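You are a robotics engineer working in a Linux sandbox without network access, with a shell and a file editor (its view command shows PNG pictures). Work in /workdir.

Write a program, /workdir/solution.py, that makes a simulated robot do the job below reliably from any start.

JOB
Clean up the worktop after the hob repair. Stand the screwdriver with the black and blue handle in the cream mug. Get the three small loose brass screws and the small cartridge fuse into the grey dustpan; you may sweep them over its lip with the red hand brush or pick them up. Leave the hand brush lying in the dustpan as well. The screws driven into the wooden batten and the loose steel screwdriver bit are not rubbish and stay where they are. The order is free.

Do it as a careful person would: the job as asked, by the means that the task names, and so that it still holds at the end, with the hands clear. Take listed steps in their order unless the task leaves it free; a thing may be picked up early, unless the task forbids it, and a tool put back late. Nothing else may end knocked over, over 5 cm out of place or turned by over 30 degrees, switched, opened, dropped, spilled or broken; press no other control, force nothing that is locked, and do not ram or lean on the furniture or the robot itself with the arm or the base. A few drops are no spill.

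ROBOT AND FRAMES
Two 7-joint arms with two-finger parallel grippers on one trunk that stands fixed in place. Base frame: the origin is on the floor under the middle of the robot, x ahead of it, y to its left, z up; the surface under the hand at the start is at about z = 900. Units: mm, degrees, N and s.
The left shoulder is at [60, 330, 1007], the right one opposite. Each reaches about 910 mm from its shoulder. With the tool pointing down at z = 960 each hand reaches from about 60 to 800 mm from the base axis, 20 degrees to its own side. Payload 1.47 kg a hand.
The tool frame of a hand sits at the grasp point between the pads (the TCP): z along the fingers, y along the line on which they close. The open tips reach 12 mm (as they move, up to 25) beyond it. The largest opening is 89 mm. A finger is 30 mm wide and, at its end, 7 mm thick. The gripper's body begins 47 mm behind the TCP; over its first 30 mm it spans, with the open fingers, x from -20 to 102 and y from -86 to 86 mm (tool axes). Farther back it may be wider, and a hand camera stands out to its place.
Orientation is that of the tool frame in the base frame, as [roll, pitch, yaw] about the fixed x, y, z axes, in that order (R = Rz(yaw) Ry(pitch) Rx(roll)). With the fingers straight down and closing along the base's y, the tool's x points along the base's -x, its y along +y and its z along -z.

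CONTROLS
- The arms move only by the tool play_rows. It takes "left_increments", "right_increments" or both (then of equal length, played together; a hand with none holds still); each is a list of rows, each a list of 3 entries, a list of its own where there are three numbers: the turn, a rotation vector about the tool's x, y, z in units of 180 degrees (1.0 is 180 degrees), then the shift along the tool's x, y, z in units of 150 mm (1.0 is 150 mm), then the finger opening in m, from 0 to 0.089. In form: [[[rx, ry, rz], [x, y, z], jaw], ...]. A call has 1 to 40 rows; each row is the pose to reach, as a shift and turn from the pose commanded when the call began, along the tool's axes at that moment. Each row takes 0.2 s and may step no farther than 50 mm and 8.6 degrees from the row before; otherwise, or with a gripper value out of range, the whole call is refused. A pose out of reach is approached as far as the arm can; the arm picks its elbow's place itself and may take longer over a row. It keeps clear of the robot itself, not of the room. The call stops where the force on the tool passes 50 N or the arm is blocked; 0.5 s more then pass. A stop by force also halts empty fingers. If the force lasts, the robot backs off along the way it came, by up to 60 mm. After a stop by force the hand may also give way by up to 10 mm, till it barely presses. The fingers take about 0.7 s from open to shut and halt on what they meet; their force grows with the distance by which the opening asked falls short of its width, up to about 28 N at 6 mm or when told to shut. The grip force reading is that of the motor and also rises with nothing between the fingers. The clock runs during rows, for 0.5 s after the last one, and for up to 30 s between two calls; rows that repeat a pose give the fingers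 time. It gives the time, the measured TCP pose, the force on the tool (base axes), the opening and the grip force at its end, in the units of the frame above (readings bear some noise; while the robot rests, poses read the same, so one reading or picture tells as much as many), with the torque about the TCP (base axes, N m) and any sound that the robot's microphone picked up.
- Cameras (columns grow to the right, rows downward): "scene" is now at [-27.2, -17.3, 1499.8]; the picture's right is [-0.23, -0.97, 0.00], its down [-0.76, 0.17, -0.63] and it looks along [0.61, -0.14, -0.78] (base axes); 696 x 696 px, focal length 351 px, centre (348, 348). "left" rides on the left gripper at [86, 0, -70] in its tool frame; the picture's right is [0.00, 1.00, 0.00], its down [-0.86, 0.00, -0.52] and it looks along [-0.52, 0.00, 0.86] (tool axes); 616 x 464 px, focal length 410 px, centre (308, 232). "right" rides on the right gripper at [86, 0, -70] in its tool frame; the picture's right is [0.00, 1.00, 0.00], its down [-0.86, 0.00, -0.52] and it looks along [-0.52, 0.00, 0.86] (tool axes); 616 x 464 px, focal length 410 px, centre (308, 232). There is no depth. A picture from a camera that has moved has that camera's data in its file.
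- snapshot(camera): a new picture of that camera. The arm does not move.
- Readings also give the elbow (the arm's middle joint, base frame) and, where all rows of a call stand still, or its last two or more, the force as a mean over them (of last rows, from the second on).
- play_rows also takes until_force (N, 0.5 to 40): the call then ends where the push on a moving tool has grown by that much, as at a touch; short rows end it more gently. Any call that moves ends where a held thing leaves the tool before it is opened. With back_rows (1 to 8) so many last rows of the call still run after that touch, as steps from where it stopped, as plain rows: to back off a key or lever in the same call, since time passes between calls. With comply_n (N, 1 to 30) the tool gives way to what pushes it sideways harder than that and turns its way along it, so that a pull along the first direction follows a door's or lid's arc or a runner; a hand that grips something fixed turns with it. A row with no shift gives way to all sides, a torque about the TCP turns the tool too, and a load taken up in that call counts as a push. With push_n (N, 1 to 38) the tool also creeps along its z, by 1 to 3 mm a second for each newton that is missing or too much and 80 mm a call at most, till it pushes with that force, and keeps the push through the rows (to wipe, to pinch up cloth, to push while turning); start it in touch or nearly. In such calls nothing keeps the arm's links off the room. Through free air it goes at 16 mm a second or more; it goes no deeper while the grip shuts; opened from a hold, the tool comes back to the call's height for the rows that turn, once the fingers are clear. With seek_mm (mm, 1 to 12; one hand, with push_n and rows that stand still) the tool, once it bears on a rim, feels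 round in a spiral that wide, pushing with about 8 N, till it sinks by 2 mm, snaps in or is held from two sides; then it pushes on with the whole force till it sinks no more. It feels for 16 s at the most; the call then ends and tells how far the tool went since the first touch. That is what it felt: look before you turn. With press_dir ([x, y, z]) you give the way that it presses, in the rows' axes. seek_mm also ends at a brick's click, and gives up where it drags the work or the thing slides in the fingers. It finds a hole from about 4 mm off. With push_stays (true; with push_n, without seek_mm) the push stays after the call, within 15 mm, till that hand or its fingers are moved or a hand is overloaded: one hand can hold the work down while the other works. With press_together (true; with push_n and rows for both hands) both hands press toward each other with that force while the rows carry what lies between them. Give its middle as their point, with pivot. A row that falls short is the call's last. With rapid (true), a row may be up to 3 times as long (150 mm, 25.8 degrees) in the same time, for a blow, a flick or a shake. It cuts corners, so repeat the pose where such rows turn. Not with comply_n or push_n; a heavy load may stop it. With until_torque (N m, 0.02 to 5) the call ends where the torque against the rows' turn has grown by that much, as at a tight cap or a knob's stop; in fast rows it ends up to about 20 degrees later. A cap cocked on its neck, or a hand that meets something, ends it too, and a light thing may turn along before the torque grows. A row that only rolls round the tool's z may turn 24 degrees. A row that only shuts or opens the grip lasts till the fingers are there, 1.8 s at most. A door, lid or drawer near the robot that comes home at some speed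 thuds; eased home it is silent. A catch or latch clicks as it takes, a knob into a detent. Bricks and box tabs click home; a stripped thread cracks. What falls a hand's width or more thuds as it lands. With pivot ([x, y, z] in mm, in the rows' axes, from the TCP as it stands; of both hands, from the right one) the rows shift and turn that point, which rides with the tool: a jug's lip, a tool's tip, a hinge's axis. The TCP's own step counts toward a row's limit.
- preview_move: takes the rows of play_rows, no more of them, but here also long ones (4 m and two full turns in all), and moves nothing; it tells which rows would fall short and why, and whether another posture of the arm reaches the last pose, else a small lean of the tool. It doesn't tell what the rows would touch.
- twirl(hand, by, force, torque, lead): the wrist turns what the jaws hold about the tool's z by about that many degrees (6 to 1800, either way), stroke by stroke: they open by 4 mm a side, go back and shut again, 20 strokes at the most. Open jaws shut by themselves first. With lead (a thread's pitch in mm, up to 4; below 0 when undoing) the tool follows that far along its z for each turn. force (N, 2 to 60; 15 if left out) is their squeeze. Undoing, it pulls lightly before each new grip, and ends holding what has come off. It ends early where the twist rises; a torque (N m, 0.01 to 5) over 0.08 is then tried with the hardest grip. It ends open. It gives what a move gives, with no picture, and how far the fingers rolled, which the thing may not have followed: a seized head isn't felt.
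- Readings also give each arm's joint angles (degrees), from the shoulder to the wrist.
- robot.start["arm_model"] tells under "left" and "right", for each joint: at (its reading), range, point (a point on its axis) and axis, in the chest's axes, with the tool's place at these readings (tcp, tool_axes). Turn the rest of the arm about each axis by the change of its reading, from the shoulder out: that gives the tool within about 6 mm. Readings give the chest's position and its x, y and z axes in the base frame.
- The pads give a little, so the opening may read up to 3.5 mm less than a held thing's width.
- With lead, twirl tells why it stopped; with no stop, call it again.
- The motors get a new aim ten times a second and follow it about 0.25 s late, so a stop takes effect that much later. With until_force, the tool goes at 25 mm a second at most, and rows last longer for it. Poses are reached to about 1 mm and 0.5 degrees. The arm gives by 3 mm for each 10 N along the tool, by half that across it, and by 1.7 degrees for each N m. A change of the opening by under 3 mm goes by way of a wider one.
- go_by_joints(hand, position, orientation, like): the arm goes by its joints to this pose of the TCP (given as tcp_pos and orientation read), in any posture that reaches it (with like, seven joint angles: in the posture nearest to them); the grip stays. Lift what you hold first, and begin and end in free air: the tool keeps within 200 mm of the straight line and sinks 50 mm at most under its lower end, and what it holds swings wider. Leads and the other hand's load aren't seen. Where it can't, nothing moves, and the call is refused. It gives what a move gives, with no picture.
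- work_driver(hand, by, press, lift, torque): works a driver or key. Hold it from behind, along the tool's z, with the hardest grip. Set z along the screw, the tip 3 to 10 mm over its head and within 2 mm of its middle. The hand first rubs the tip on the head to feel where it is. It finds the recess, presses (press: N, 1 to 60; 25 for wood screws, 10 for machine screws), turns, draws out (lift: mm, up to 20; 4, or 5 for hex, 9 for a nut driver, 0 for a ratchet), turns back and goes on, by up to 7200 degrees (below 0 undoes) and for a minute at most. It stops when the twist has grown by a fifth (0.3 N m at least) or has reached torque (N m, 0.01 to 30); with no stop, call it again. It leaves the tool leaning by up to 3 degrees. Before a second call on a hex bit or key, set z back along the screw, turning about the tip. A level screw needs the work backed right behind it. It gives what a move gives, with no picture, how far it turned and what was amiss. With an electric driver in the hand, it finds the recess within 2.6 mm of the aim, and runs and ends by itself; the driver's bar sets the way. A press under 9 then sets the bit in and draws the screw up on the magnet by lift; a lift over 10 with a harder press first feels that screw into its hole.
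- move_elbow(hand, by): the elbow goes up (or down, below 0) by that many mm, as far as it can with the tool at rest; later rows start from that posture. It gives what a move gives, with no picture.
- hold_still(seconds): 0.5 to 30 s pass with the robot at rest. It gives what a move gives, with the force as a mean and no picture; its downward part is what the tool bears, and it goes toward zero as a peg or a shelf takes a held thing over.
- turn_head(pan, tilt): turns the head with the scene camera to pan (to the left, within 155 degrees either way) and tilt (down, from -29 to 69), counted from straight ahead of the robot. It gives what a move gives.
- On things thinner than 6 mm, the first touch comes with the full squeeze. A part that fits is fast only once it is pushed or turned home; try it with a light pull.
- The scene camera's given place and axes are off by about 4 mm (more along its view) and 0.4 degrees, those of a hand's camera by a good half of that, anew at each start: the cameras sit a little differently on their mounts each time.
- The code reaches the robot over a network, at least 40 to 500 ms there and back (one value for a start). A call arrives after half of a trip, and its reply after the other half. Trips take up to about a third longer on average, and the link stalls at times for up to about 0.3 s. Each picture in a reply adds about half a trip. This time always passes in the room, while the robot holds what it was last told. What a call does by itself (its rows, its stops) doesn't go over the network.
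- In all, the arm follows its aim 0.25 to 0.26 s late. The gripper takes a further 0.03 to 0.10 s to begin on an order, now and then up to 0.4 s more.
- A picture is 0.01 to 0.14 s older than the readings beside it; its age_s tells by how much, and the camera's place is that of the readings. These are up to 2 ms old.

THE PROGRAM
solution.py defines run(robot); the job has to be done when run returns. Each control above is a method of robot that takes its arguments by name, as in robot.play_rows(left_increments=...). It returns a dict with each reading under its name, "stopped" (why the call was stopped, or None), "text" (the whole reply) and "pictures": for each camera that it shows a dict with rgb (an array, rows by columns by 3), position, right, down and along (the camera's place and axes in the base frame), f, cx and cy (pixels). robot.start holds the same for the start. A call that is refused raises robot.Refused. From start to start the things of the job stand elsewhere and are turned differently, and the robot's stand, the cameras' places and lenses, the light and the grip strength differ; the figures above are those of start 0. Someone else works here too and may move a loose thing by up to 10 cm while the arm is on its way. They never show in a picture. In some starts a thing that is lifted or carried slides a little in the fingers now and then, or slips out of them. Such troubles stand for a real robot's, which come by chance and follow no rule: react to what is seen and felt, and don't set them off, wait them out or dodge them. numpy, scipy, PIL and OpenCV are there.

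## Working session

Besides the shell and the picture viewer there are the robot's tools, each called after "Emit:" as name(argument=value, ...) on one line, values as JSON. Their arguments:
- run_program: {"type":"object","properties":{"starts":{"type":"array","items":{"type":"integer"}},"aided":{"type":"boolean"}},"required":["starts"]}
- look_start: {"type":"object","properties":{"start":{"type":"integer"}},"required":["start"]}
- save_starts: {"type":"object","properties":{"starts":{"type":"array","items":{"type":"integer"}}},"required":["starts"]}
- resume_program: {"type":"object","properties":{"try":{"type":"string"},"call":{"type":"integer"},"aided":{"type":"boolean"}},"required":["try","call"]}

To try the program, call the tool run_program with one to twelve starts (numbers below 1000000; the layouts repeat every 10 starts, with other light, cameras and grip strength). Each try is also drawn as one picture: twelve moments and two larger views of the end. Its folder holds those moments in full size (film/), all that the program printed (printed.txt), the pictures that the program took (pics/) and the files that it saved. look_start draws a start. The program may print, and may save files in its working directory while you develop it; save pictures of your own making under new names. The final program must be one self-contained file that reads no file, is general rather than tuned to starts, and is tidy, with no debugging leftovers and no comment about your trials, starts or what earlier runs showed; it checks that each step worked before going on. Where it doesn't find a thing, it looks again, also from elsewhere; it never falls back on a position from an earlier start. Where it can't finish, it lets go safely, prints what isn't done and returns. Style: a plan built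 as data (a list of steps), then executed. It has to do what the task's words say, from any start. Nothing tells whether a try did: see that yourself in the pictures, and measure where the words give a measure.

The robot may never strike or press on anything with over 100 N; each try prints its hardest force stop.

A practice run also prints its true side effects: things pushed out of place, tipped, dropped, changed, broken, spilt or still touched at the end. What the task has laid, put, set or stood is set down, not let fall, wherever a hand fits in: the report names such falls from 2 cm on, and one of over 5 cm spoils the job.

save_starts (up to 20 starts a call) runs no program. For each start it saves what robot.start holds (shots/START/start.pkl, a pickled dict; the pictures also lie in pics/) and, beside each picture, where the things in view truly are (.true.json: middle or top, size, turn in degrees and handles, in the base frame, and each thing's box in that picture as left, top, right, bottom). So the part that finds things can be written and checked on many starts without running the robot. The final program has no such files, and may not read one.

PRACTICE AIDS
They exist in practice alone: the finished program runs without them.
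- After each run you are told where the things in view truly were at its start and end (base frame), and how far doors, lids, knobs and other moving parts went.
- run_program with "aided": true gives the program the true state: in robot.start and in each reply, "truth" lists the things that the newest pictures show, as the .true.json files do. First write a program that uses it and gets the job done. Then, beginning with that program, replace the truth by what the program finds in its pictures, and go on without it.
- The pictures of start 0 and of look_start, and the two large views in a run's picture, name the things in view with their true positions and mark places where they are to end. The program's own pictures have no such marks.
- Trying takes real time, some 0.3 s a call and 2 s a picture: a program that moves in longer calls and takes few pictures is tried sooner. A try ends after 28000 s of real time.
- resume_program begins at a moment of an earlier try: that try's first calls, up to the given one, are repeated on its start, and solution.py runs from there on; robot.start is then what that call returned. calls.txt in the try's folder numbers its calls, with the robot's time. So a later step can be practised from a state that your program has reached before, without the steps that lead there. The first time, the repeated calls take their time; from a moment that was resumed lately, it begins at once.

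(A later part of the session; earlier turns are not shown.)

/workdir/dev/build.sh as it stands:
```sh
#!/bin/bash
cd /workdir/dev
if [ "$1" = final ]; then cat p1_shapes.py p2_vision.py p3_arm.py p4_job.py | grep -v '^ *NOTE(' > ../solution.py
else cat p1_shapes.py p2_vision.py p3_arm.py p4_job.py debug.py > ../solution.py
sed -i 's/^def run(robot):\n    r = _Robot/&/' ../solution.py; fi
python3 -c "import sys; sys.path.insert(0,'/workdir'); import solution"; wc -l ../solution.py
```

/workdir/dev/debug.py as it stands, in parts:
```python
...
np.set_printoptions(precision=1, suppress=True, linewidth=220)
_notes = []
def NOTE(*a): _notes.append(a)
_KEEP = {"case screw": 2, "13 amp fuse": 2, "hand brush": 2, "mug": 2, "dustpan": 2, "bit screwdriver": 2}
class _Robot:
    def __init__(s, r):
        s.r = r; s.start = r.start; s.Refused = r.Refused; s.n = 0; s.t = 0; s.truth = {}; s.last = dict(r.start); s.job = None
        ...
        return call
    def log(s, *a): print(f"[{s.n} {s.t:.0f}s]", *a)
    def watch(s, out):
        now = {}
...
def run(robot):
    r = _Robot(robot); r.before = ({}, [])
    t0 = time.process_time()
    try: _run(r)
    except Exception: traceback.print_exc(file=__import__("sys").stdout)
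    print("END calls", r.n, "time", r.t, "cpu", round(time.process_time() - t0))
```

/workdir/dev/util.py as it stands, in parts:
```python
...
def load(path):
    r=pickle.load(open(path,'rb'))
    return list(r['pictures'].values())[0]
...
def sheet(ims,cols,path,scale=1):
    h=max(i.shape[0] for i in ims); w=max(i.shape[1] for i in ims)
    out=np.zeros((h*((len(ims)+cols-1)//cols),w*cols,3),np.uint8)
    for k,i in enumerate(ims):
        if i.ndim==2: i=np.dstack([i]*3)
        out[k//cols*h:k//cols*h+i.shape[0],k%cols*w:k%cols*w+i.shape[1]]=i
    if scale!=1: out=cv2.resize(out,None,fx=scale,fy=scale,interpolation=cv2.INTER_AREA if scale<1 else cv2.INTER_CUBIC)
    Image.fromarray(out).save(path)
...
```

Emit:
run_program(starts=[0], aided=true)

```text
start 0: the program ran to its end; ended at 16 s after 4 calls; force stops 0; side effects: none; picture: runs/007_start0/film.png
truly, at the start (base frame, mm): bit screwdriver middle [622.0, 303.0, 914.0], turned 108.0 degrees; mug top [503.0, 93.0, 907.0], turned -109.0 degrees; case screw middle [444.0, -106.0, 904.0], turned -50.0 degrees; dustpan middle [440.0, -428.0, 932.0], turned 90.0 degrees; case screw middle [505.0, -60.0, 904.0], turned -90.0 degrees; case screw middle [425.0, -20.0, 904.0], turned -90.0 degrees; 13 amp fuse middle [507.0, -140.0, 903.0], turned -90.0 degrees; hand brush middle [340.0, 41.0, 939.0], turned -90.0 degrees; mug middle [497.0, 76.0, 947.0], turned -109.0 degrees; black lead plug middle [673.0, 82.0, 943.0], turned -90.0 degrees; red lead plug middle [673.0, 58.0, 943.0], turned -90.0 degrees; black test lead middle [657.0, -48.0, 905.0]
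truly, at the end (base frame, mm): bit screwdriver middle [622.0, 303.0, 914.0], turned 108.0 degrees; case screw middle [444.0, -106.0, 904.0], turned -50.0 degrees; dustpan middle [440.0, -428.0, 932.0], turned 90.0 degrees; case screw middle [505.0, -60.0, 904.0], turned -90.0 degrees; case screw middle [425.0, -20.0, 904.0], turned -90.0 degrees; 13 amp fuse middle [507.0, -140.0, 903.0], turned -90.0 degrees; hand brush middle [340.0, 41.0, 939.0], turned -90.0 degrees; impact driver middle [790.0, 284.0, 1039.0], turned -67.0 degrees; small heating element middle [705.0, 465.0, 934.0], turned 80.0 degrees; mug middle [497.0, 76.0, 947.0], turned -109.0 degrees; battery pack middle [793.0, 284.0, 934.0], turned -67.0 degrees; black lead plug middle [673.0, 82.0, 943.0], turned -90.0 degrees; red lead plug middle [673.0, 58.0, 943.0], turned -90.0 degrees; meter dial middle [728.0, 70.0, 939.0], turned to 0.0 degrees (shut 0.0, open 165.0); multimeter middle [740.0, 70.0, 919.0], turned -90.0 degrees
truly, parts that move: meter dial turns from 0 (shut) to 165 (open) degrees: 0 at the start, 0 to 0 on the way, 0 at the end
[0 0s] == take_stock
[1 6s]   rows left 25 [ 328.7  491.1 1249.4] [-179.9    0.1   20.1] w 88.8 q [-13 -21 -12  89  -5 112  -5]  
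[2 11s]   rows right 25 [ 330.6 -491.1 1250.6] [-179.9    0.3  -20. ] w 88.6 q [ 19 -25 -30  88 -14 114   5]  
[3 11s]   look scene mug[474.5  96.8]179b14 brush[330.7  42.6]-90b11 screwdriver[620.2 312.5]20b19 dustpan[ 436.8 -348.3]-90b16 
[3 11s] == inspect screwdriver
[4 16s]   rows left 8 [ 552.4  313.4 1198.3] [179.8 -30.7   0.1] w 88.8 q [ -2 -18   4 110   1  58   2]  
Traceback (most recent call last):
  File "solution.py", line 1133, in run
    try: _run(r)
         ~~~~^^^
  File "solution.py", line 1061, in run
    job.attempt(Job.take_stock)
    ~~~~~~~~~~~^^^^^^^^^^^^^^^^
  File "solution.py", line 1039, in attempt
    action(self)
    ~~~~~~^^^^^^
  File "solution.py", line 1116, in g
    out = f(self, *a, **k)
  File "solution.py", line 952, in take_stock
    self.attempt(partial(Job.inspect, name=name))
    ~~~~~~~~~~~~^^^^^^^^^^^^^^^^^^^^^^^^^^^^^^^^^
  File "solution.py", line 1039, in attempt
    action(self)
    ~~~~~~^^^^^^
  File "solution.py", line 1116, in g
    out = f(self, *a, **k)
  File "solution.py", line 804, in inspect
    self.look_down(place)
    ~~~~~~~~~~~~~~^^^^^^^
  File "solution.py", line 789, in look_down
    self.travel(arm, pose_with(CAMERA, eye, 0.0, CAMERA_LEAN), 88)
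    ~~~~~~~~~~~^^^^^^^^^^^^^^^^^^^^^^^^^^^^^^^^^^^^^^^^^^^^^^^^^^^
  File "solution.py", line 849, in travel
    arm.move(*path)
    ~~~~~~~~^^^^^^^
  File "solution.py", line 585, in move
    self.play(spread([self.pose, *map(self.unwound, path)], 22 if self.load else 40))
    ~~~~~~~~~^^^^^^^^^^^^^^^^^^^^^^^^^^^^^^^^^^^^^^^^^^^^^^^^^^^^^^^^^^^^^^^^^^^^^^^^
  File "solution.py", line 572, in play
    self.readings.update(self.robot.play_rows(**self.rows(poses[first:first + 40]), **options))
                         ~~~~~~~~~~~~~~~~~~~~^^^^^^^^^^^^^^^^^^^^^^^^^^^^^^^^^^^^^^^^^^^^^^^^^
  File "solution.py", line 1097, in call
    s.watch(out)
    ~~~~~~~^^^^^
  File "solution.py", line 1104, in watch
    if "centre" in t: now.setdefault(t["name"], []).append((np.array(t["centre"]), t["yaw"], t["tilt"]))
                                                                                   ~^^^^^^^
KeyError: 'yaw'
END calls 4 time 15.7 cpu 2
```

```bash
cd /workdir/dev; python3 - <<'E'
s=open('debug.py').read()
s=s.replace('''if "centre" in t: now''','''if "centre" in t and "yaw" in t: now''')
s=s.replace('''    def log(s, *a): print(f"[{s.n} {s.t:.0f}s]", *a)''','''    def log(s, *a):
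        with open("log.txt", "a") as f: _print(f"[{s.n} {s.t:.0f}s]", *a, file=f)''')
s=s.replace('''_notes = []''','''_notes = []
_print = print
def print(*a):
    with open("log.txt", "a") as f: _print("!!", *a, file=f)
    if not str(a[0]).startswith("Done"): _print(str(" ".join(map(str, a)))[:160])''')
s=s.replace('''traceback.print_exc(file=__import__("sys").stdout)''','''_print(traceback.format_exc(limit=-3))''')
open('debug.py','w').write(s)
E
./build.sh
```

```text
1140 ../solution.py
```

Emit:
run_program(starts=[0], aided=true)

```text
start 0: the program ran to its end; ended at 252 s after 150 calls; force stops 0; side effects: none; picture: runs/008_start0/film.png
truly, at the start (base frame, mm): bit screwdriver middle [622.0, 303.0, 914.0], turned 108.0 degrees; mug top [503.0, 93.0, 907.0], turned -109.0 degrees; case screw middle [444.0, -106.0, 904.0], turned -50.0 degrees; dustpan middle [440.0, -428.0, 932.0], turned 90.0 degrees; case screw middle [505.0, -60.0, 904.0], turned -90.0 degrees; case screw middle [425.0, -20.0, 904.0], turned -90.0 degrees; 13 amp fuse middle [507.0, -140.0, 903.0], turned -90.0 degrees; hand brush middle [340.0, 41.0, 939.0], turned -90.0 degrees; mug middle [497.0, 76.0, 947.0], turned -109.0 degrees; black lead plug middle [673.0, 82.0, 943.0], turned -90.0 degrees; red lead plug middle [673.0, 58.0, 943.0], turned -90.0 degrees; black test lead middle [657.0, -48.0, 905.0]
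truly, at the end (base frame, mm): bit screwdriver middle [505.0, 74.0, 993.0], turned 164.0 degrees; dustpan middle [452.0, -427.0, 932.0], turned 91.0 degrees; case screw middle [376.0, -426.0, 907.0], turned 177.0 degrees; 13 amp fuse middle [431.0, -423.0, 906.0], turned -179.0 degrees; hand brush middle [490.0, -373.0, 943.0], turned -180.0 degrees
truly, parts that move: meter dial turns from 0 (shut) to 165 (open) degrees: 0 at the start, 0 to 0 on the way, 0 at the end; top tool drawer slides from 0 (shut) to 420 (open) mm: 0 at the start, 0 to 0 on the way, 0 at the end; second tool drawer slides from 0 (shut) to 420 (open) mm: 0 at the start, 0 to 0 on the way, 0 at the end
END calls 150 time 251.8 cpu 36
```

```bash
cd /workdir; cut -c1-200 runs/008_start0/log.txt | grep -v "TRUTH" | sed 's/ q \[.*\]//' | head -230
```

```text
[0 0s] == take_stock
[1 6s]   rows left 25 [ 328.9  490.6 1249.4] [179.9   0.   19.9] w 88.8  
[2 11s]   rows right 25 [ 330.6 -491.5 1250.5] [-179.9    0.   -20.1] w 88.6  
[3 11s]   look scene mug[474.6  95.3]-175b14 brush[331.3  42.9]-90b11 screwdriver[620.2 312.5]21b19 dustpan[ 436.7 -348.4]-90b16 
[3 11s] == inspect screwdriver
[4 17s]   rows left 8 [ 552.4  314.1 1195.8] [-179.7  -31.     0. ] w 88.8  
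[5 17s]   look left mug[474.6  95.3]-175b14 brush[331.3  42.9]-90b11 screwdriver[626.2 306.4]19b4 dustpan[ 436.7 -348.4]-90b16 
[5 17s] == inspect mug
[6 21s]   rows left 8 [ 409.    97.4 1194.9] [179.8 -31.1   0. ] w 88.8  
[7 21s]   look left mug[492.8  76.7]-111b4 brush[337.3  39.5]-91b12 screwdriver[626.2 306.4]19b4 dustpan[ 436.7 -348.4]-90b16 s[420.3 -18.7] s[ 438.9 -106.1] s[499.2 -58.4] f[ 503.4 -137.5]
[7 21s] == inspect brush
[8 24s]   rows left 4 [ 270.2   36.2 1195.6] [179.7 -31.1  -0.1] w 88.8  
[9 24s]   look left mug[492.8  76.7]-111b4 brush[335.9  41.2]-90b3 screwdriver[626.2 306.4]19b4 dustpan[ 436.7 -348.4]-90b16 s[419.1 -18.4] s[ 438.2 -105.8] s[497.8 -58.2] f[ 502.9 -136.9]
[9 24s] == inspect dustpan
[10 28s]   rows left 13 [ 328.2  493.  1255.2] [-179.9    0.    20.1] w 88.8  
[11 30s]   rows right 6 [ 370.5 -349.6 1195.6] [-180.   -30.9   -0.1] w 88.6  
[12 30s]   look right mug[492.8  76.7]-111b4 brush[335.9  41.2]-90b3 screwdriver[626.2 306.4]19b4 dustpan[ 442.4 -350.3]-90b4 s[ 444.4 -103.7] f[ 509.9 -136.1] s[419.1 -18.4] s[497.8 -58.2]
[13 30s]   choose [ 509.9 -136.1  924.7  357.9    0. ] jaw 30 cost 0.0
[14 35s]   rows right 8 [ 506.9 -135.4 1036.7] [180.    0.   -1.9] w 29.7  
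[15 35s]   look right mug[492.8  76.7]-111b4 brush[335.9  41.2]-90b3 screwdriver[626.2 306.4]19b4 dustpan[ 442.4 -350.3]-90b4 s[424.8 -17.3] s[506.  -57.9] f[ 509.6 -138.4] s[ 444.4 -103.7]
[16 35s]   choose [ 509.6 -138.4  924.7  359.9    0. ] jaw 30 cost 0.0
[17 41s]   rows right 21 [ 510.4 -136.2  930.7] [-180.     0.    -0.5] w 29.7  
[18 43s]   rows right 11 [ 510.4 -137.1  925. ] [180.   0.   0.] w 29.7 stopped in row 8 (right hand): TOUCH 
[19 44s]   rows right 1 [ 510.5 -137.3  924.9] [180.   0.   0.] w 6.1  
[20 45s]   rows right 1 [ 510.5 -137.1  939.4] [180.    0.1   0. ] w 6.1  
[21 45s]   look scene mug[492.8  76.7]-111b4 brush[335.9  41.2]-90b3 screwdriver[626.2 306.4]19b4 dustpan[ 442.4 -350.3]-90b4 s[424.8 -17.3] s[506.  -57.9] s[ 444.4 -103.7]
[22 45s]   choose [ 419.4 -427.3  927.9  -90.     0. ] jaw 18.1 cost 8.3
[23 49s]   rows right 12 [ 464.6 -283.4  942. ] [-179.7    0.1  -45.1] w 6.1  
[24 49s]   look scene mug[492.8  76.7]-111b4 brush[335.9  41.2]-90b3 screwdriver[626.2 306.4]19b4 dustpan[ 442.4 -350.3]-90b4 s[424.8 -17.3] s[506.  -57.9] s[ 444.4 -103.7]
[25 52s]   rows right 12 [ 420.2 -427.   943.9] [179.8  -0.2 -89.7] w 6.1  
[26 52s]   look scene mug[492.8  76.7]-111b4 brush[335.9  41.2]-90b3 screwdriver[626.2 306.4]19b4 dustpan[ 442.4 -350.3]-90b4 s[424.8 -17.3] s[506.  -57.9] s[ 444.4 -103.7]
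[27 54s]   rows right 2 [ 420.  -427.3  932.3] [-179.7   -0.2  -90.2] w 6.1  
[28 56s]   rows right 9 [ 419.2 -427.   928.2] [179.8  -0.1 -90.2] w 6.1 stopped in row 6 (right hand): TOUCH 
[29 57s]   rows right 1 [ 419.6 -426.   928.6] [179.9   0.4 -90.1] w 18.1  
[30 58s]   rows right 4 [ 419.6 -426.4 1050.5] [-179.7    0.2  -90.1] w 18.1  
[31 58s]   look right mug[492.8  76.7]-111b4 brush[335.9  41.2]-90b3 screwdriver[626.2 306.4]19b4 dustpan[ 442.4 -350.3]-90b4 f[ 428.3 -423.5] s[424.8 -17.3] s[506.  -57.9] s[ 444.4 -103.7]
[32 58s]   choose [ 444.4 -103.7  924.7   38.7    0. ] jaw 30 cost 0.0
[33 63s]   rows right 18 [ 442.6 -102.6 1037. ] [-179.8    0.1   38.7] w 30.3  
[34 63s]   look right mug[492.8  76.7]-111b4 brush[335.9  41.2]-90b3 screwdriver[626.2 306.4]19b4 dustpan[ 442.4 -350.3]-90b4 s[423.5 -17.1] s[ 443.  -105.4] f[ 428.3 -423.5] s[506.  -57.9]
[35 63s]   choose [ 443.  -105.4  924.7   39.2    0. ] jaw 30 cost 0.0
[36 68s]   rows right 21 [ 444.1 -106.4  930.1] [179.8   0.1  39.2] w 30.3  
[37 70s]   rows right 10 [ 443.2 -105.7  925. ] [179.8   0.1  39.2] w 30.3 stopped in row 5 (right hand): TOUCH 
[38 70s]   rows right 1 [ 444.4 -106.   925.3] [-179.7    0.    39.3] w 9.6  
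[39 71s]   rows right 1 [ 443.  -105.9  940.3] [179.9   0.1  39.3] w 9.6  
[40 71s]   look scene mug[492.8  76.7]-111b4 brush[335.9  41.2]-90b3 screwdriver[626.2 306.4]19b4 dustpan[ 442.4 -350.3]-90b4 s[423.5 -17.1] f[ 428.3 -423.5] s[506.  -57.9]
[41 71s]   choose [ 465.4 -427.3  928.3   99.3    0. ] jaw 21.6 cost 5.8
[42 74s]   rows right 9 [ 455.5 -267.5  941. ] [-179.9    0.1   69.5] w 9.6  
[43 74s]   look scene mug[492.8  76.7]-111b4 brush[335.9  41.2]-90b3 screwdriver[626.2 306.4]19b4 dustpan[ 442.4 -350.3]-90b4 s[423.5 -17.1] f[ 428.3 -423.5] s[506.  -57.9]
[44 77s]   rows right 9 [ 464.4 -425.9  944.7] [-179.9    0.2   98.8] w 9.6  
[45 77s]   look scene mug[492.8  76.7]-111b4 brush[335.9  41.2]-90b3 screwdriver[626.2 306.4]19b4 dustpan[ 442.4 -350.3]-90b4 s[423.5 -17.1] f[ 428.3 -423.5] s[506.  -57.9]
[46 79s]   rows right 3 [ 465.6 -427.2  933. ] [179.6   0.1  99.7] w 9.6  
[47 80s]   rows right 10 [ 465.9 -427.3  928.5] [-179.9   -0.1   99.7] w 9.6 stopped in row 5 (right hand): TOUCH 
[48 82s]   rows right 1 [ 466.  -427.2  928.6] [-179.9   -0.1   99.7] w 22.1  
[49 83s]   rows right 4 [ 465.1 -429.4 1051.8] [180.   -0.1  99.7] w 22.1  
[50 83s]   look right mug[492.8  76.7]-111b4 brush[335.9  41.2]-90b3 screwdriver[626.2 306.4]19b4 dustpan[ 442.4 -350.3]-90b4 f[ 424.5 -423.3] s[ 465.4 -429.3] s[423.5 -17.1] s[506.  -57.9]
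[51 83s]   choose [506.  -57.9 924.7 353.5   0. ] jaw 30 cost 0.0
[52 87s]   rows right 14 [ 508.7  -57.3 1036. ] [-180.     0.1   -6.7] w 30.1  
[53 87s]   look right mug[492.8  76.7]-111b4 brush[335.9  41.2]-90b3 screwdriver[626.2 306.4]19b4 dustpan[ 442.4 -350.3]-90b4 s[506.  -58.3] f[ 424.5 -423.3] s[ 465.4 -429.3] s[423.5 -17.1]
[54 87s]   choose [506.  -58.3 924.7 358.8   0. ] jaw 30 cost 0.0
[55 89s]   rows right 2 [ 505.8  -57.9 1034.4] [-179.9    0.1   -1.4] w 30.1  
[56 94s]   rows right 21 [506.1 -58.4 931.3] [179.9  -0.3  -1. ] w 30.1  
[57 96s]   rows right 11 [505.9 -58.  925.1] [180.   -0.3  -1. ] w 30.1 stopped in row 8 (right hand): TOUCH 
[58 97s]   rows right 1 [505.6 -57.8 925.2] [-179.9    0.    -1.4] w 9.4  
[59 98s]   rows right 1 [504.6 -57.6 941.3] [-179.9   -0.1   -1.5] w 9.4  
[60 98s]   look scene mug[492.8  76.7]-111b4 brush[335.9  41.2]-90b3 screwdriver[626.2 306.4]19b4 dustpan[ 442.4 -350.3]-90b4 f[ 424.5 -423.3] s[ 465.4 -429.3] s[423.5 -17.1]
[61 98s]   choose [ 373.4 -427.3  928.2  -91.5    0. ] jaw 21.4 cost 9.8
[62 101s]   rows right 12 [ 440.3 -244.5  942. ] [179.9   0.  -46.2] w 9.4  
[63 101s]   look scene mug[492.8  76.7]-111b4 brush[335.9  41.2]-90b3 screwdriver[626.2 306.4]19b4 dustpan[ 442.4 -350.3]-90b4 f[ 424.5 -423.3] s[ 465.4 -429.3] s[423.5 -17.1]
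[64 105s]   rows right 12 [ 373.7 -428.1  943.5] [179.9  -0.1 -91.5] w 9.3  
[65 105s]   look scene mug[492.8  76.7]-111b4 brush[335.9  41.2]-90b3 screwdriver[626.2 306.4]19b4 dustpan[ 442.4 -350.3]-90b4 f[ 424.5 -423.3] s[ 465.4 -429.3] s[423.5 -17.1]
[66 106s]   rows right 2 [ 373.7 -426.6  933.1] [179.9  -0.1 -91.4] w 9.3  
[67 108s]   rows right 10 [ 373.6 -425.7  928.4] [-179.9    0.3  -91.4] w 9.3 stopped in row 5 (right hand): TOUCH 
[68 109s]   rows right 1 [ 373.9 -425.7  928.6] [-179.9    0.3  -91.4] w 21.2  
[69 110s]   rows right 4 [ 376.8 -427.6 1048.7] [-179.8    0.3  -91.3] w 21.2  
[70 110s]   look right mug[492.8  76.7]-111b4 brush[335.9  41.2]-90b3 screwdriver[626.2 306.4]19b4 dustpan[ 442.4 -350.3]-90b4 s[ 377.2 -424.1] f[ 431.3 -423. ] s[ 472.6 -430.2] s[423.5 -17.1]
[71 110s]   choose [423.5 -17.1 924.7 357.4   0. ] jaw 30 cost 0.0
[72 115s]   rows right 12 [ 420.5  -14.5 1036.3] [179.9   0.2  -3. ] w 29.9  
[73 115s]   look right mug[492.8  76.7]-111b4 brush[335.9  41.2]-90b3 screwdriver[626.2 306.4]19b4 dustpan[ 442.4 -350.3]-90b4 s[426.  -18.4] s[ 377.2 -424.1] f[ 431.3 -423. ] s[ 472.6 -430.2]
[74 115s]   choose [426.  -18.4 924.7 359.7   0. ] jaw 30 cost 0.0
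[75 117s]   rows right 2 [ 427.3  -18.6 1033.6] [-180.     0.2   -0.3] w 29.9  
[76 122s]   rows right 21 [427.  -19.3 932.7] [179.8  -0.3  -0.3] w 29.9  
[77 124s]   rows right 12 [426.8 -17.7 925.1] [179.9  -0.2  -0.3] w 29.9 stopped in row 7 (right hand): TOUCH 
[78 124s]   rows right 1 [427.2 -18.2 925.1] [-179.7    0.1   -0.3] w 9.5  
[79 125s]   rows right 1 [427.1 -18.6 941.9] [-179.9   -0.1   -0.3] w 9.5  
[80 125s]   look scene mug[492.8  76.7]-111b4 brush[335.9  41.2]-90b3 screwdriver[626.2 306.4]19b4 dustpan[ 442.4 -350.3]-90b4 s[ 377.2 -424.1] f[ 431.3 -423. ] s[ 472.6 -430.2]
[81 125s]   choose [ 511.4 -427.2  928.1  -90.3    0. ] jaw 21.5 cost 9.8
[82 131s]   rows right 17 [ 452.8 -283.1  941.1] [179.9   0.1 -23.4] w 9.5  
[83 131s]   look scene mug[492.8  76.7]-111b4 brush[335.9  41.2]-90b3 screwdriver[626.2 306.4]19b4 dustpan[ 442.4 -350.3]-90b4 s[ 377.2 -424.1] f[ 431.3 -423. ] s[ 472.6 -430.2]
[84 135s]   rows right 17 [ 509.2 -427.1  943.7] [-179.9   -0.1  -90.6] w 9.5  
[85 135s]   look scene mug[492.8  76.7]-111b4 brush[335.9  41.2]-90b3 screwdriver[626.2 306.4]19b4 dustpan[ 442.4 -350.3]-90b4 s[ 377.2 -424.1] f[ 431.3 -423. ] s[ 472.6 -430.2]
[86 136s]   rows right 2 [ 510.5 -427.3  934.1] [-179.8   -0.1  -90.5] w 9.5  
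[87 138s]   rows right 11 [ 512.2 -426.2  928.6] [179.8   0.  -90.1] w 9.5 stopped in row 7 (right hand): TOUCH 
[88 140s]   rows right 1 [ 512.3 -426.2  928.8] [179.9   0.  -90.1] w 21.9  
[89 141s]   rows right 4 [ 511.2 -424.8 1049.2] [-179.9   -0.1  -90.2] w 21.9  
[90 141s]   look right mug[492.8  76.7]-111b4 brush[335.9  41.2]-90b3 screwdriver[626.2 306.4]19b4 dustpan[ 442.4 -350.3]-90b4 s[ 376.7 -424.8] f[ 432.2 -423.5] s[ 472.3 -430.7] s[ 519.1 -424. ]
[90 141s] == inspect brush
[91 145s]   rows right 14 [ 330.6 -491.7 1247.8] [-179.5   -0.2  -20. ] w 21.9  
[92 148s]   rows left 12 [ 266.9   38.7 1197.8] [-179.8  -31.1    0. ] w 88.8  
[93 148s]   look left mug[492.8  76.7]-111b4 brush[336.3  43.1]-90b3 screwdriver[626.2 306.4]19b4 dustpan[ 442.4 -350.3]-90b4 s[ 376.7 -424.8] f[ 432.2 -423.5] s[ 472.3 -430.7] s[ 519.1 -424. ]
[94 153s]   rows left 13 [ 329.9  493.3 1247.4] [179.9   0.3  20. ] w 88.8  
[95 153s]   choose [336.3   1.1 968.3  89.9   0. ] jaw 62 cost 0.0
[96 157s]   rows right 14 [ 334.5   -1.4 1076.1] [-179.7    0.2   89.9] w 61.8  
[97 157s]   look right mug[492.8  76.7]-111b4 brush[336.3  43.1]-90b3 screwdriver[626.2 306.4]19b4 dustpan[ 442.4 -350.3]-90b4 s[ 376.7 -424.8] f[ 432.2 -423.5] s[ 472.3 -430.7] s[ 519.1 -424. ]
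[98 157s]   choose [336.3   1.1 968.3  89.9   0. ] jaw 62 cost 0.0
[99 163s]   rows right 22 [335.9   1.3 967.3] [179.8   0.1  89.9] w 61.8  
[100 165s]   rows right 1 [335.3   2.3 967.2] [180.   -0.1  89.9] w 36.0  
[101 166s]   rows right 1 [335.2   3.3 987.4] [-179.9   -0.2   89.9] w 36.0  
[102 166s]   look scene mug[492.8  76.7]-111b4 screwdriver[626.2 306.4]19b4 dustpan[ 442.4 -350.3]-90b4 s[ 376.7 -424.8] f[ 432.2 -423.5] s[ 472.3 -430.7] s[ 519.1 -424. ]
[103 166s]   choose [ 450.4 -371.3  971.3    0.1    0. ] jaw 52.0 cost 9.0
[104 170s]   rows right 17 [ 411.6 -240.3  990.5] [-180.     0.    62.9] w 36.0  
[105 170s]   look scene mug[492.8  76.7]-111b4 screwdriver[626.2 306.4]19b4 dustpan[ 442.4 -350.3]-90b4 s[ 376.7 -424.8] f[ 432.2 -423.5] s[ 472.3 -430.7] s[ 519.1 -424. ]
[106 174s]   rows right 16 [ 450.6 -372.4  987.7] [179.9  -0.2  -0.2] w 36.0  
[107 174s]   look scene mug[492.8  76.7]-111b4 screwdriver[626.2 306.4]19b4 dustpan[ 442.4 -350.3]-90b4 s[ 376.7 -424.8] f[ 432.2 -423.5] s[ 472.3 -430.7] s[ 519.1 -424. ]
[108 176s]   rows right 2 [ 450.3 -370.8  982.2] [-180.     0.2    0. ] w 36.0  
[109 178s]   rows right 14 [ 450.7 -372.1  971.2] [-180.     0.3   -0.1] w 36.0 stopped in row 9 (right hand): TOUCH 
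[110 179s]   rows right 1 [ 450.9 -372.1  971.4] [-180.     0.3   -0.1] w 51.5  
[111 180s]   rows right 2 [ 450.4 -375.4 1051. ] [-180.     0.2   -0.1] w 51.5  
[111 180s] == inspect brush
[112 182s]   rows right 4 [ 428.3 -369.2 1198.2] [179.8 -30.9   0.4] w 87.9  
[113 182s]   look right mug[492.8  76.7]-111b4 screwdriver[626.2 306.4]19b4 dustpan[ 453.3 -348.8]-89b4 brush[ 493.1 -370.9]-180b3 s[ 377.6 -422. ] f[ 432.6 -421.8] s[ 472.6 -427.7] s[ 519. -421.]
[113 182s] == inspect mug
[114 185s]   rows right 6 [ 326.6 -490.5 1245.9] [-179.6   -0.1  -19.9] w 87.9  
[115 188s]   rows left 12 [ 424.6   76.6 1195. ] [-179.7  -30.8   -0.1] w 88.8  
[116 188s]   look left mug[493.3  76.2]-109b3 screwdriver[626.2 306.4]19b4 dustpan[ 453.3 -348.8]-89b4 brush[ 493.1 -370.9]-180b3 s[ 377.6 -422. ] f[ 432.6 -421.8] s[ 472.6 -427.7] s[ 519. -421.]
[116 188s] == inspect screwdriver
[117 192s]   rows left 8 [ 559.2  307.8 1195.7] [179.5 -31.    0.3] w 88.8  
[118 192s]   look left mug[493.3  76.2]-109b3 screwdriver[626.  305.9]19b4 dustpan[ 453.3 -348.8]-89b4 brush[ 493.1 -370.9]-180b3 s[ 377.6 -422. ] f[ 432.6 -421.8] s[ 472.6 -427.7] s[ 519. -421.]
[119 192s]   choose [580.4 290.7 930.2  18.5  20. ] jaw 54 cost 0
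[120 196s]   rows left 6 [ 544.8  280.1 1034.7] [-179.9  -20.3   18.6] w 54.2  
[121 196s]   look left mug[493.3  76.2]-109b3 screwdriver[626.3 304.9]18b2 dustpan[ 453.3 -348.8]-89b4 brush[ 493.1 -370.9]-180b3 s[ 377.6 -422. ] f[ 432.6 -421.8] s[ 472.6 -427.7] s[ 519. -421.]
[122 196s]   choose [580.6 289.7 930.2  18.5  20. ] jaw 54 cost 0
[123 201s]   rows left 23 [579.7 288.4 928.6] [-179.9  -20.2   18.1] w 54.2  
[124 203s]   rows left 1 [580.4 288.5 929.2] [179.7 -19.9  18.3] w 31.5  
[125 204s]   rows left 3 [581.4 287.8 973.3] [-179.7  -19.8   18. ] w 31.5  
[126 204s]   look scene mug[493.3  76.2]-109b3 dustpan[ 453.3 -348.8]-89b4 brush[ 493.1 -370.9]-180b3 s[ 377.6 -422. ] f[ 432.6 -421.8] s[ 472.6 -427.7] s[ 519. -421.]
[127 204s]   choose [ 499.3   98.3 1046.8   90.   -60. ] jaw 54 cost 10.0
[128 208s]   rows left 14 [ 540.   181.  1066.2] [180.  20.  54.] w 31.5  
[129 208s]   look scene mug[493.3  76.2]-109b3 dustpan[ 453.3 -348.8]-89b4 brush[ 493.1 -370.9]-180b3 s[ 377.6 -422. ] f[ 432.6 -421.8] s[ 472.6 -427.7] s[ 519. -421.]
[130 212s]   rows left 14 [ 499.8   80.2 1161.8] [-179.8   60.1   90.1] w 31.5  
[131 212s]   look scene mug[493.3  76.2]-109b3 dustpan[ 453.3 -348.8]-89b4 brush[ 493.1 -370.9]-180b3 s[ 377.6 -422. ] f[ 432.6 -421.8] s[ 472.6 -427.7] s[ 519. -421.]
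[132 217s]   rows left 21 [ 498.6   96.3 1058.8] [180.   60.1  90.4] w 31.5  
[133 219s]   rows left 19 [ 498.8   96.1 1052.6] [180.   60.   90.4] w 31.5 stopped in row 7 (left hand): TOUCH 
[134 221s]   rows left 22 [ 498.2   88.4 1052. ] [-180.    57.4   90.1] w 31.5 stopped in row 7 (left hand): TOUCH 
[135 222s]   rows left 1 [ 498.2   88.4 1052.1] [179.7  56.9  89.9] w 55.5  
[136 223s]   rows left 2 [ 498.5  148.7 1087.3] [179.6  56.9  89.8] w 55.5  
[137 224s]   rows left 4 [ 498.8  149.6 1211.7] [-179.9   56.8   90.2] w 55.5  
[137 224s] == inspect screwdriver
[138 228s]   rows left 16 [ 430.7   81.5 1198.2] [179.8 -30.8   0. ] w 87.4  
[139 228s]   look left mug[493.3  76.2]-109b3 dustpan[ 453.3 -348.8]-89b4 brush[ 493.1 -370.9]-180b3 screwdriver[501.   77.4]96b3 s[ 377.6 -422. ] f[ 432.6 -421.8] s[ 472.6 -427.7] s[ 519. -421.]
[139 228s] == take_stock
[140 233s]   rows left 12 [ 330.7  488.5 1249.3] [-179.8    0.1   20. ] w 87.4  
[141 233s]   look scene mug[493.3  76.2]-109b3 dustpan[ 453.3 -348.8]-89b4 brush[ 493.1 -370.9]-180b3 screwdriver[494.6  78.9]78b14 s[ 377.6 -422. ] f[ 432.6 -421.8] s[ 472.6 -427.7] s[ 519. -421.]
[141 233s] == inspect screwdriver
[142 237s]   rows left 12 [ 426.7   76.9 1198. ] [179.8 -31.1   0.1] w 87.4  
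[143 237s]   look left mug[493.3  76.2]-109b3 dustpan[ 453.3 -348.8]-89b4 brush[ 493.1 -370.9]-180b3 screwdriver[501.5  78.1]96b3 s[ 377.6 -422. ] f[ 432.6 -421.8] s[ 472.6 -427.7] s[ 519. -421.]
[143 237s] == inspect mug
[144 237s]   look left mug[493.5  76.8]-110b9 dustpan[ 453.3 -348.8]-89b4 brush[ 493.1 -370.9]-180b3 screwdriver[501.5  77.9]95b3 s[ 377.6 -422. ] f[ 432.6 -421.8] s[ 472.6 -427.7] s[ 519. -421.]
[144 237s] == inspect brush
[145 244s]   rows left 12 [ 328.6  492.1 1247.8] [179.7  -0.2  20.2] w 87.4  
[146 246s]   rows right 6 [ 425.6 -371.5 1196.1] [179.8 -30.8   0.1] w 87.9  
[147 246s]   look right mug[493.5  76.8]-110b9 dustpan[ 452.6 -349.2]-89b4 brush[ 493.3 -371.3]-180b3 screwdriver[501.5  77.9]95b3 s[ 377.6 -422.1] f[ 432.4 -422. ] s[ 472.4 -427.8] s[ 518.8 -420.9]
[147 246s] == inspect dustpan
[148 248s]   rows right 2 [ 384.8 -350.  1195.8] [-179.7  -31.4   -0.3] w 87.9  
[149 248s]   look right mug[493.5  76.8]-110b9 dustpan[ 453.8 -349.3]-89b4 brush[ 492.7 -370.6]180b4 screwdriver[501.5  77.9]95b3 s[ 378.6 -422.6] f[ 433.1 -422.4] s[ 473.4 -428.3] s[ 519.8 -420.8]
[150 252s]   rows right 6 [ 329.6 -489.4 1247.2] [179.7   0.  -19.9] w 87.9  
!! Done: 1 of the 4 scraps (three screws, one fuse) in the dustpan
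!! Done: 2 of the 4 scraps (three screws, one fuse) in the dustpan
!! Done: 3 of the 4 scraps (three screws, one fuse) in the dustpan
!! Done: 4 of the 4 scraps (three screws, one fuse) in the dustpan
!! Done: the brush lying in the dustpan
!! Done: the screwdriver standing in the mug
!! END calls 150 time 251.8 cpu 36
```

View /workdir/runs/008_start0/film.png

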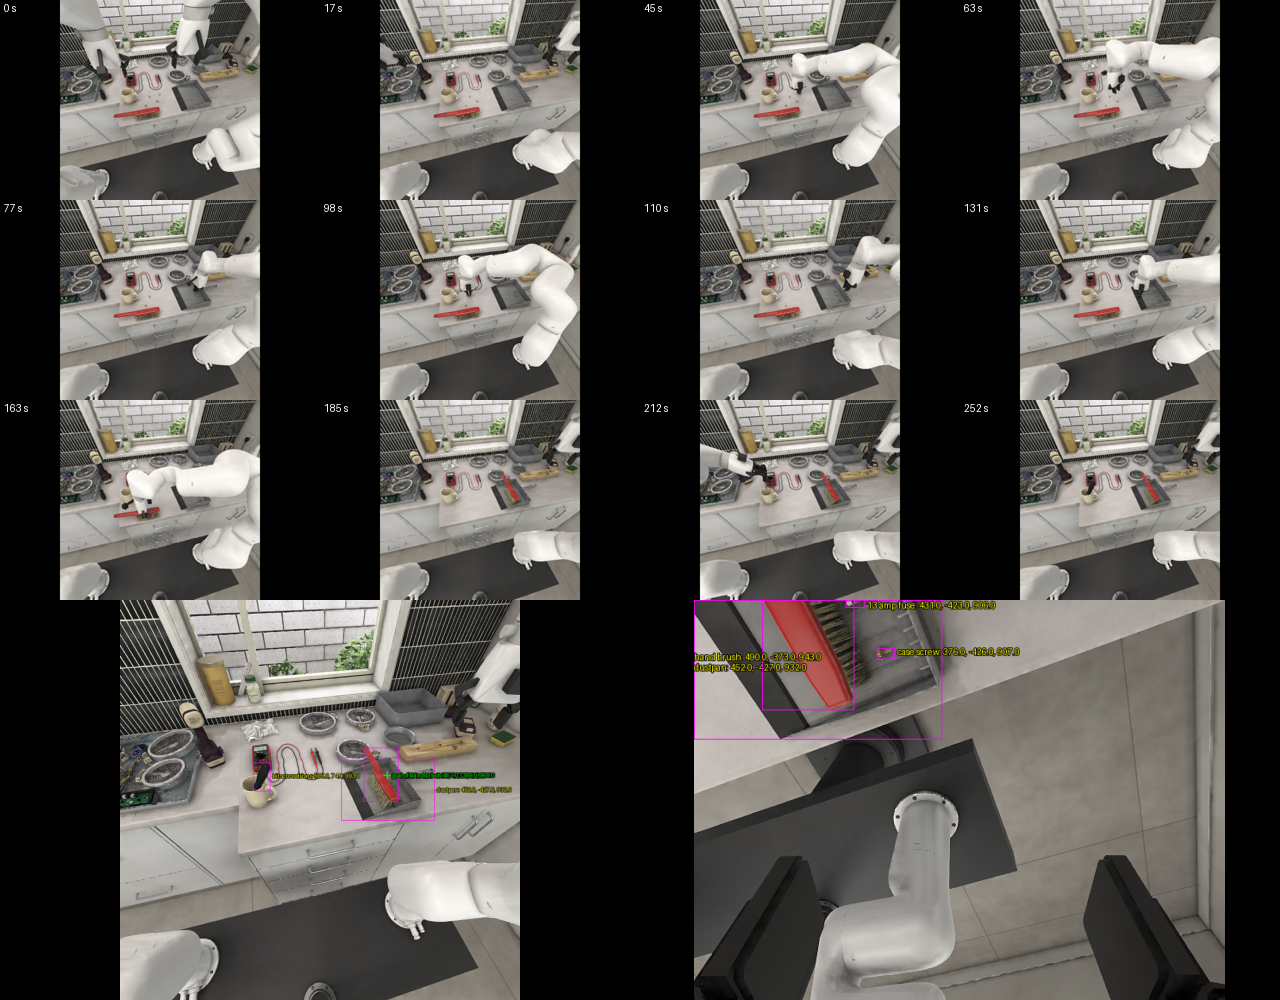

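```bash
cd /workdir; grep -E "TRUTH (dustpan|mug|13|bit|hand)" runs/008_start0/log.txt | cut -c1-100; grep -E "^\[(2[0-9]|4[2-9]|6[2-9]|8[2-9]|13[0-9]) .*rows" runs/008_start0/log.txt | sed 's/.*rows \(left\|right\) [0-9]* //' | cut -c1-100 | awk 'NR%3==0'
```

```text
[20 45s]     TRUTH 13 amp fuse [ 507. -137.  918.] -90.0 90
[23 49s]     TRUTH 13 amp fuse [ 463. -281.  920.] -135.0 90
[25 52s]     TRUTH 13 amp fuse [ 420. -424.  922.] -180.0 90
[27 54s]     TRUTH 13 amp fuse [ 420. -424.  910.] 180.0 90
[28 56s]     TRUTH 13 amp fuse [ 419. -424.  906.] 180.0 90
[29 57s]     TRUTH dustpan [ 447. -427.  932.] 90.0 0
[29 57s]     TRUTH 13 amp fuse [ 426. -423.  906.] -180.0 90
[100 165s]     TRUTH hand brush [336.  42. 939.] -90.0 2
[101 166s]     TRUTH hand brush [336.  43. 959.] -90.0 1
[104 170s]     TRUTH hand brush [ 430. -205.  962.] -117.0 2
[106 174s]     TRUTH hand brush [ 490. -373.  960.] 180.0 2
[108 176s]     TRUTH hand brush [ 490. -371.  954.] 180.0 2
[109 178s]     TRUTH hand brush [ 490. -372.  943.] 180.0 2
[125 204s]     TRUTH bit screwdriver [624. 302. 959.] 108.0 92
[128 208s]     TRUTH bit screwdriver [ 555.  202. 1027.] 134.0 132
[130 212s]     TRUTH bit screwdriver [ 499.   74. 1115.] 165.0 172
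[132 217s]     TRUTH bit screwdriver [ 498.   90. 1012.] 166.0 172
[133 219s]     TRUTH bit screwdriver [ 498.   90. 1006.] 166.0 172
[134 221s]     TRUTH bit screwdriver [ 498.   85. 1005.] 165.0 169
[135 222s]     TRUTH bit screwdriver [505.  74. 993.] 164.0 149
[ 420.2 -427.   943.9] [179.8  -0.2 -89.7] w 6.1 q [  4 -18 -18 138  -7  59  80]  
[ 419.6 -426.   928.6] [179.9   0.4 -90.1] w 18.1 q [  4 -17 -19 140  -6  56  80]  
[ 465.6 -427.2  933. ] [179.6   0.1  99.7] w 9.6 q [  19   -9  -31  132   -6   56 -109]  
[ 465.1 -429.4 1051.8] [180.   -0.1  99.7] w 22.1 q [  18  -14  -28  116   -7   77 -108]  
[ 373.7 -426.6  933.1] [179.9  -0.1 -91.4] w 9.3 q [  0 -27 -16 147  -8  59  81]  
[ 376.8 -427.6 1048.7] [-179.8    0.3  -91.3] w 21.2 q [ -1 -30 -13 131  -6  79  80]  
[ 510.5 -427.3  934.1] [-179.8   -0.1  -90.5] w 9.5 q [ -1   0 -11 122   0  57  78]  
[ 511.2 -424.8 1049.2] [-179.9   -0.1  -90.2] w 21.9 q [ -1  -4 -10 108  -1  76  79]  
[ 498.8   96.1 1052.6] [180.   60.   90.4] w 31.5 q [ -2  -4   7 123  66  72  66] stopped in row 7 (
[ 498.5  148.7 1087.3] [179.6  56.9  89.8] w 55.5 q [ -5  -6   4 119  59  79  70]  
```

```bash
cd /workdir; python3 - <<'E'
import json,glob
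for f in sorted(glob.glob('shots/0/pics/*.true.json'))[:3]:
    d=json.load(open(f))
    print(f, type(d))
    for t in (d if isinstance(d,list) else d.get('things',d)):
        if any(k in str(t) for k in ('goal','mug','dustpan','screwdriver')): print('  ',t)
E
python3 - <<'E'
import sys; sys.path.insert(0,'/workdir/dev')
from util import *
import glob
def pic(f):
    d=pickle.load(open(f,'rb')); return cv2.imdecode(d['png'],1)
fs=['131','139','141','149']
ims=[pic(f'/workdir/runs/008_start0/look{n}.pkl') for n in fs]
ims[0]=cv2.resize(ims[0][180:412,100:408],None,fx=2,fy=2); ims[2]=cv2.resize(ims[2][180:412,100:408],None,fx=2,fy=2)
sheet(ims,2,'/workdir/dev/v.png')
E
```

```text
shots/0/pics/000_left.true.json <class 'dict'>
   {'name': 'bit screwdriver', 'centre': [622.0, 303.0, 914.0], 'size': [33.0, 33.0, 166.0], 'yaw': 108.0, 'tilt': 92, 'foot_top_z': [891.0, 938.0], 'box': [457, 248, 489, 323]}
   {'name': 'mug', 'top': [503.0, 93.0, 907.0], 'size': [51.0, 51.0], 'yaw': -109.0}
   {'name': 'dustpan', 'centre': [440.0, -428.0, 932.0], 'size': [343.0, 245.0, 64.0], 'yaw': 90.0, 'tilt': 0, 'foot_top_z': [900.0, 964.0], 'handles': [[440.0, -547.0, 949.0]]}
   {'name': 'mug', 'centre': [497.0, 76.0, 947.0], 'size': [116.0, 78.0, 95.0], 'yaw': -109.0, 'tilt': 0, 'foot_top_z': [900.0, 995.0], 'handles': [[480.0, 25.0, 955.0]], 'box': [225, 181, 347, 297]}
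shots/0/pics/000_right.true.json <class 'dict'>
   {'name': 'bit screwdriver', 'centre': [622.0, 303.0, 914.0], 'size': [33.0, 33.0, 166.0], 'yaw': 108.0, 'tilt': 92, 'foot_top_z': [891.0, 938.0]}
   {'name': 'mug', 'top': [503.0, 93.0, 907.0], 'size': [51.0, 51.0], 'yaw': -109.0}
   {'name': 'dustpan', 'centre': [440.0, -428.0, 932.0], 'size': [343.0, 245.0, 64.0], 'yaw': 90.0, 'tilt': 0, 'foot_top_z': [900.0, 964.0], 'handles': [[440.0, -547.0, 949.0]], 'box': [0, 66, 271, 287]}
   {'name': 'mug', 'centre': [497.0, 76.0, 947.0], 'size': [116.0, 78.0, 95.0], 'yaw': -109.0, 'tilt': 0, 'foot_top_z': [900.0, 995.0], 'handles': [[480.0, 25.0, 955.0]], 'box': [512, 199, 616, 300]}
shots/0/pics/000_scene.true.json <class 'dict'>
   {'name': 'bit screwdriver', 'centre': [622.0, 303.0, 914.0], 'size': [33.0, 33.0, 166.0], 'yaw': 108.0, 'tilt': 92, 'foot_top_z': [891.0, 938.0], 'box': [137, 300, 160, 348]}
   {'name': 'mug', 'top': [503.0, 93.0, 907.0], 'size': [51.0, 51.0], 'yaw': -109.0}
   {'name': 'dustpan', 'centre': [440.0, -428.0, 932.0], 'size': [343.0, 245.0, 64.0], 'yaw': 90.0, 'tilt': 0, 'foot_top_z': [900.0, 964.0], 'handles': [[440.0, -547.0, 949.0]], 'box': [388, 277, 551, 387]}
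   {'name': 'mug', 'centre': [497.0, 76.0, 947.0], 'size': [116.0, 78.0, 95.0], 'yaw': -109.0, 'tilt': 0, 'foot_top_z': [900.0, 995.0], 'handles': [[480.0, 25.0, 955.0]], 'box': [212, 305, 273, 362]}
```

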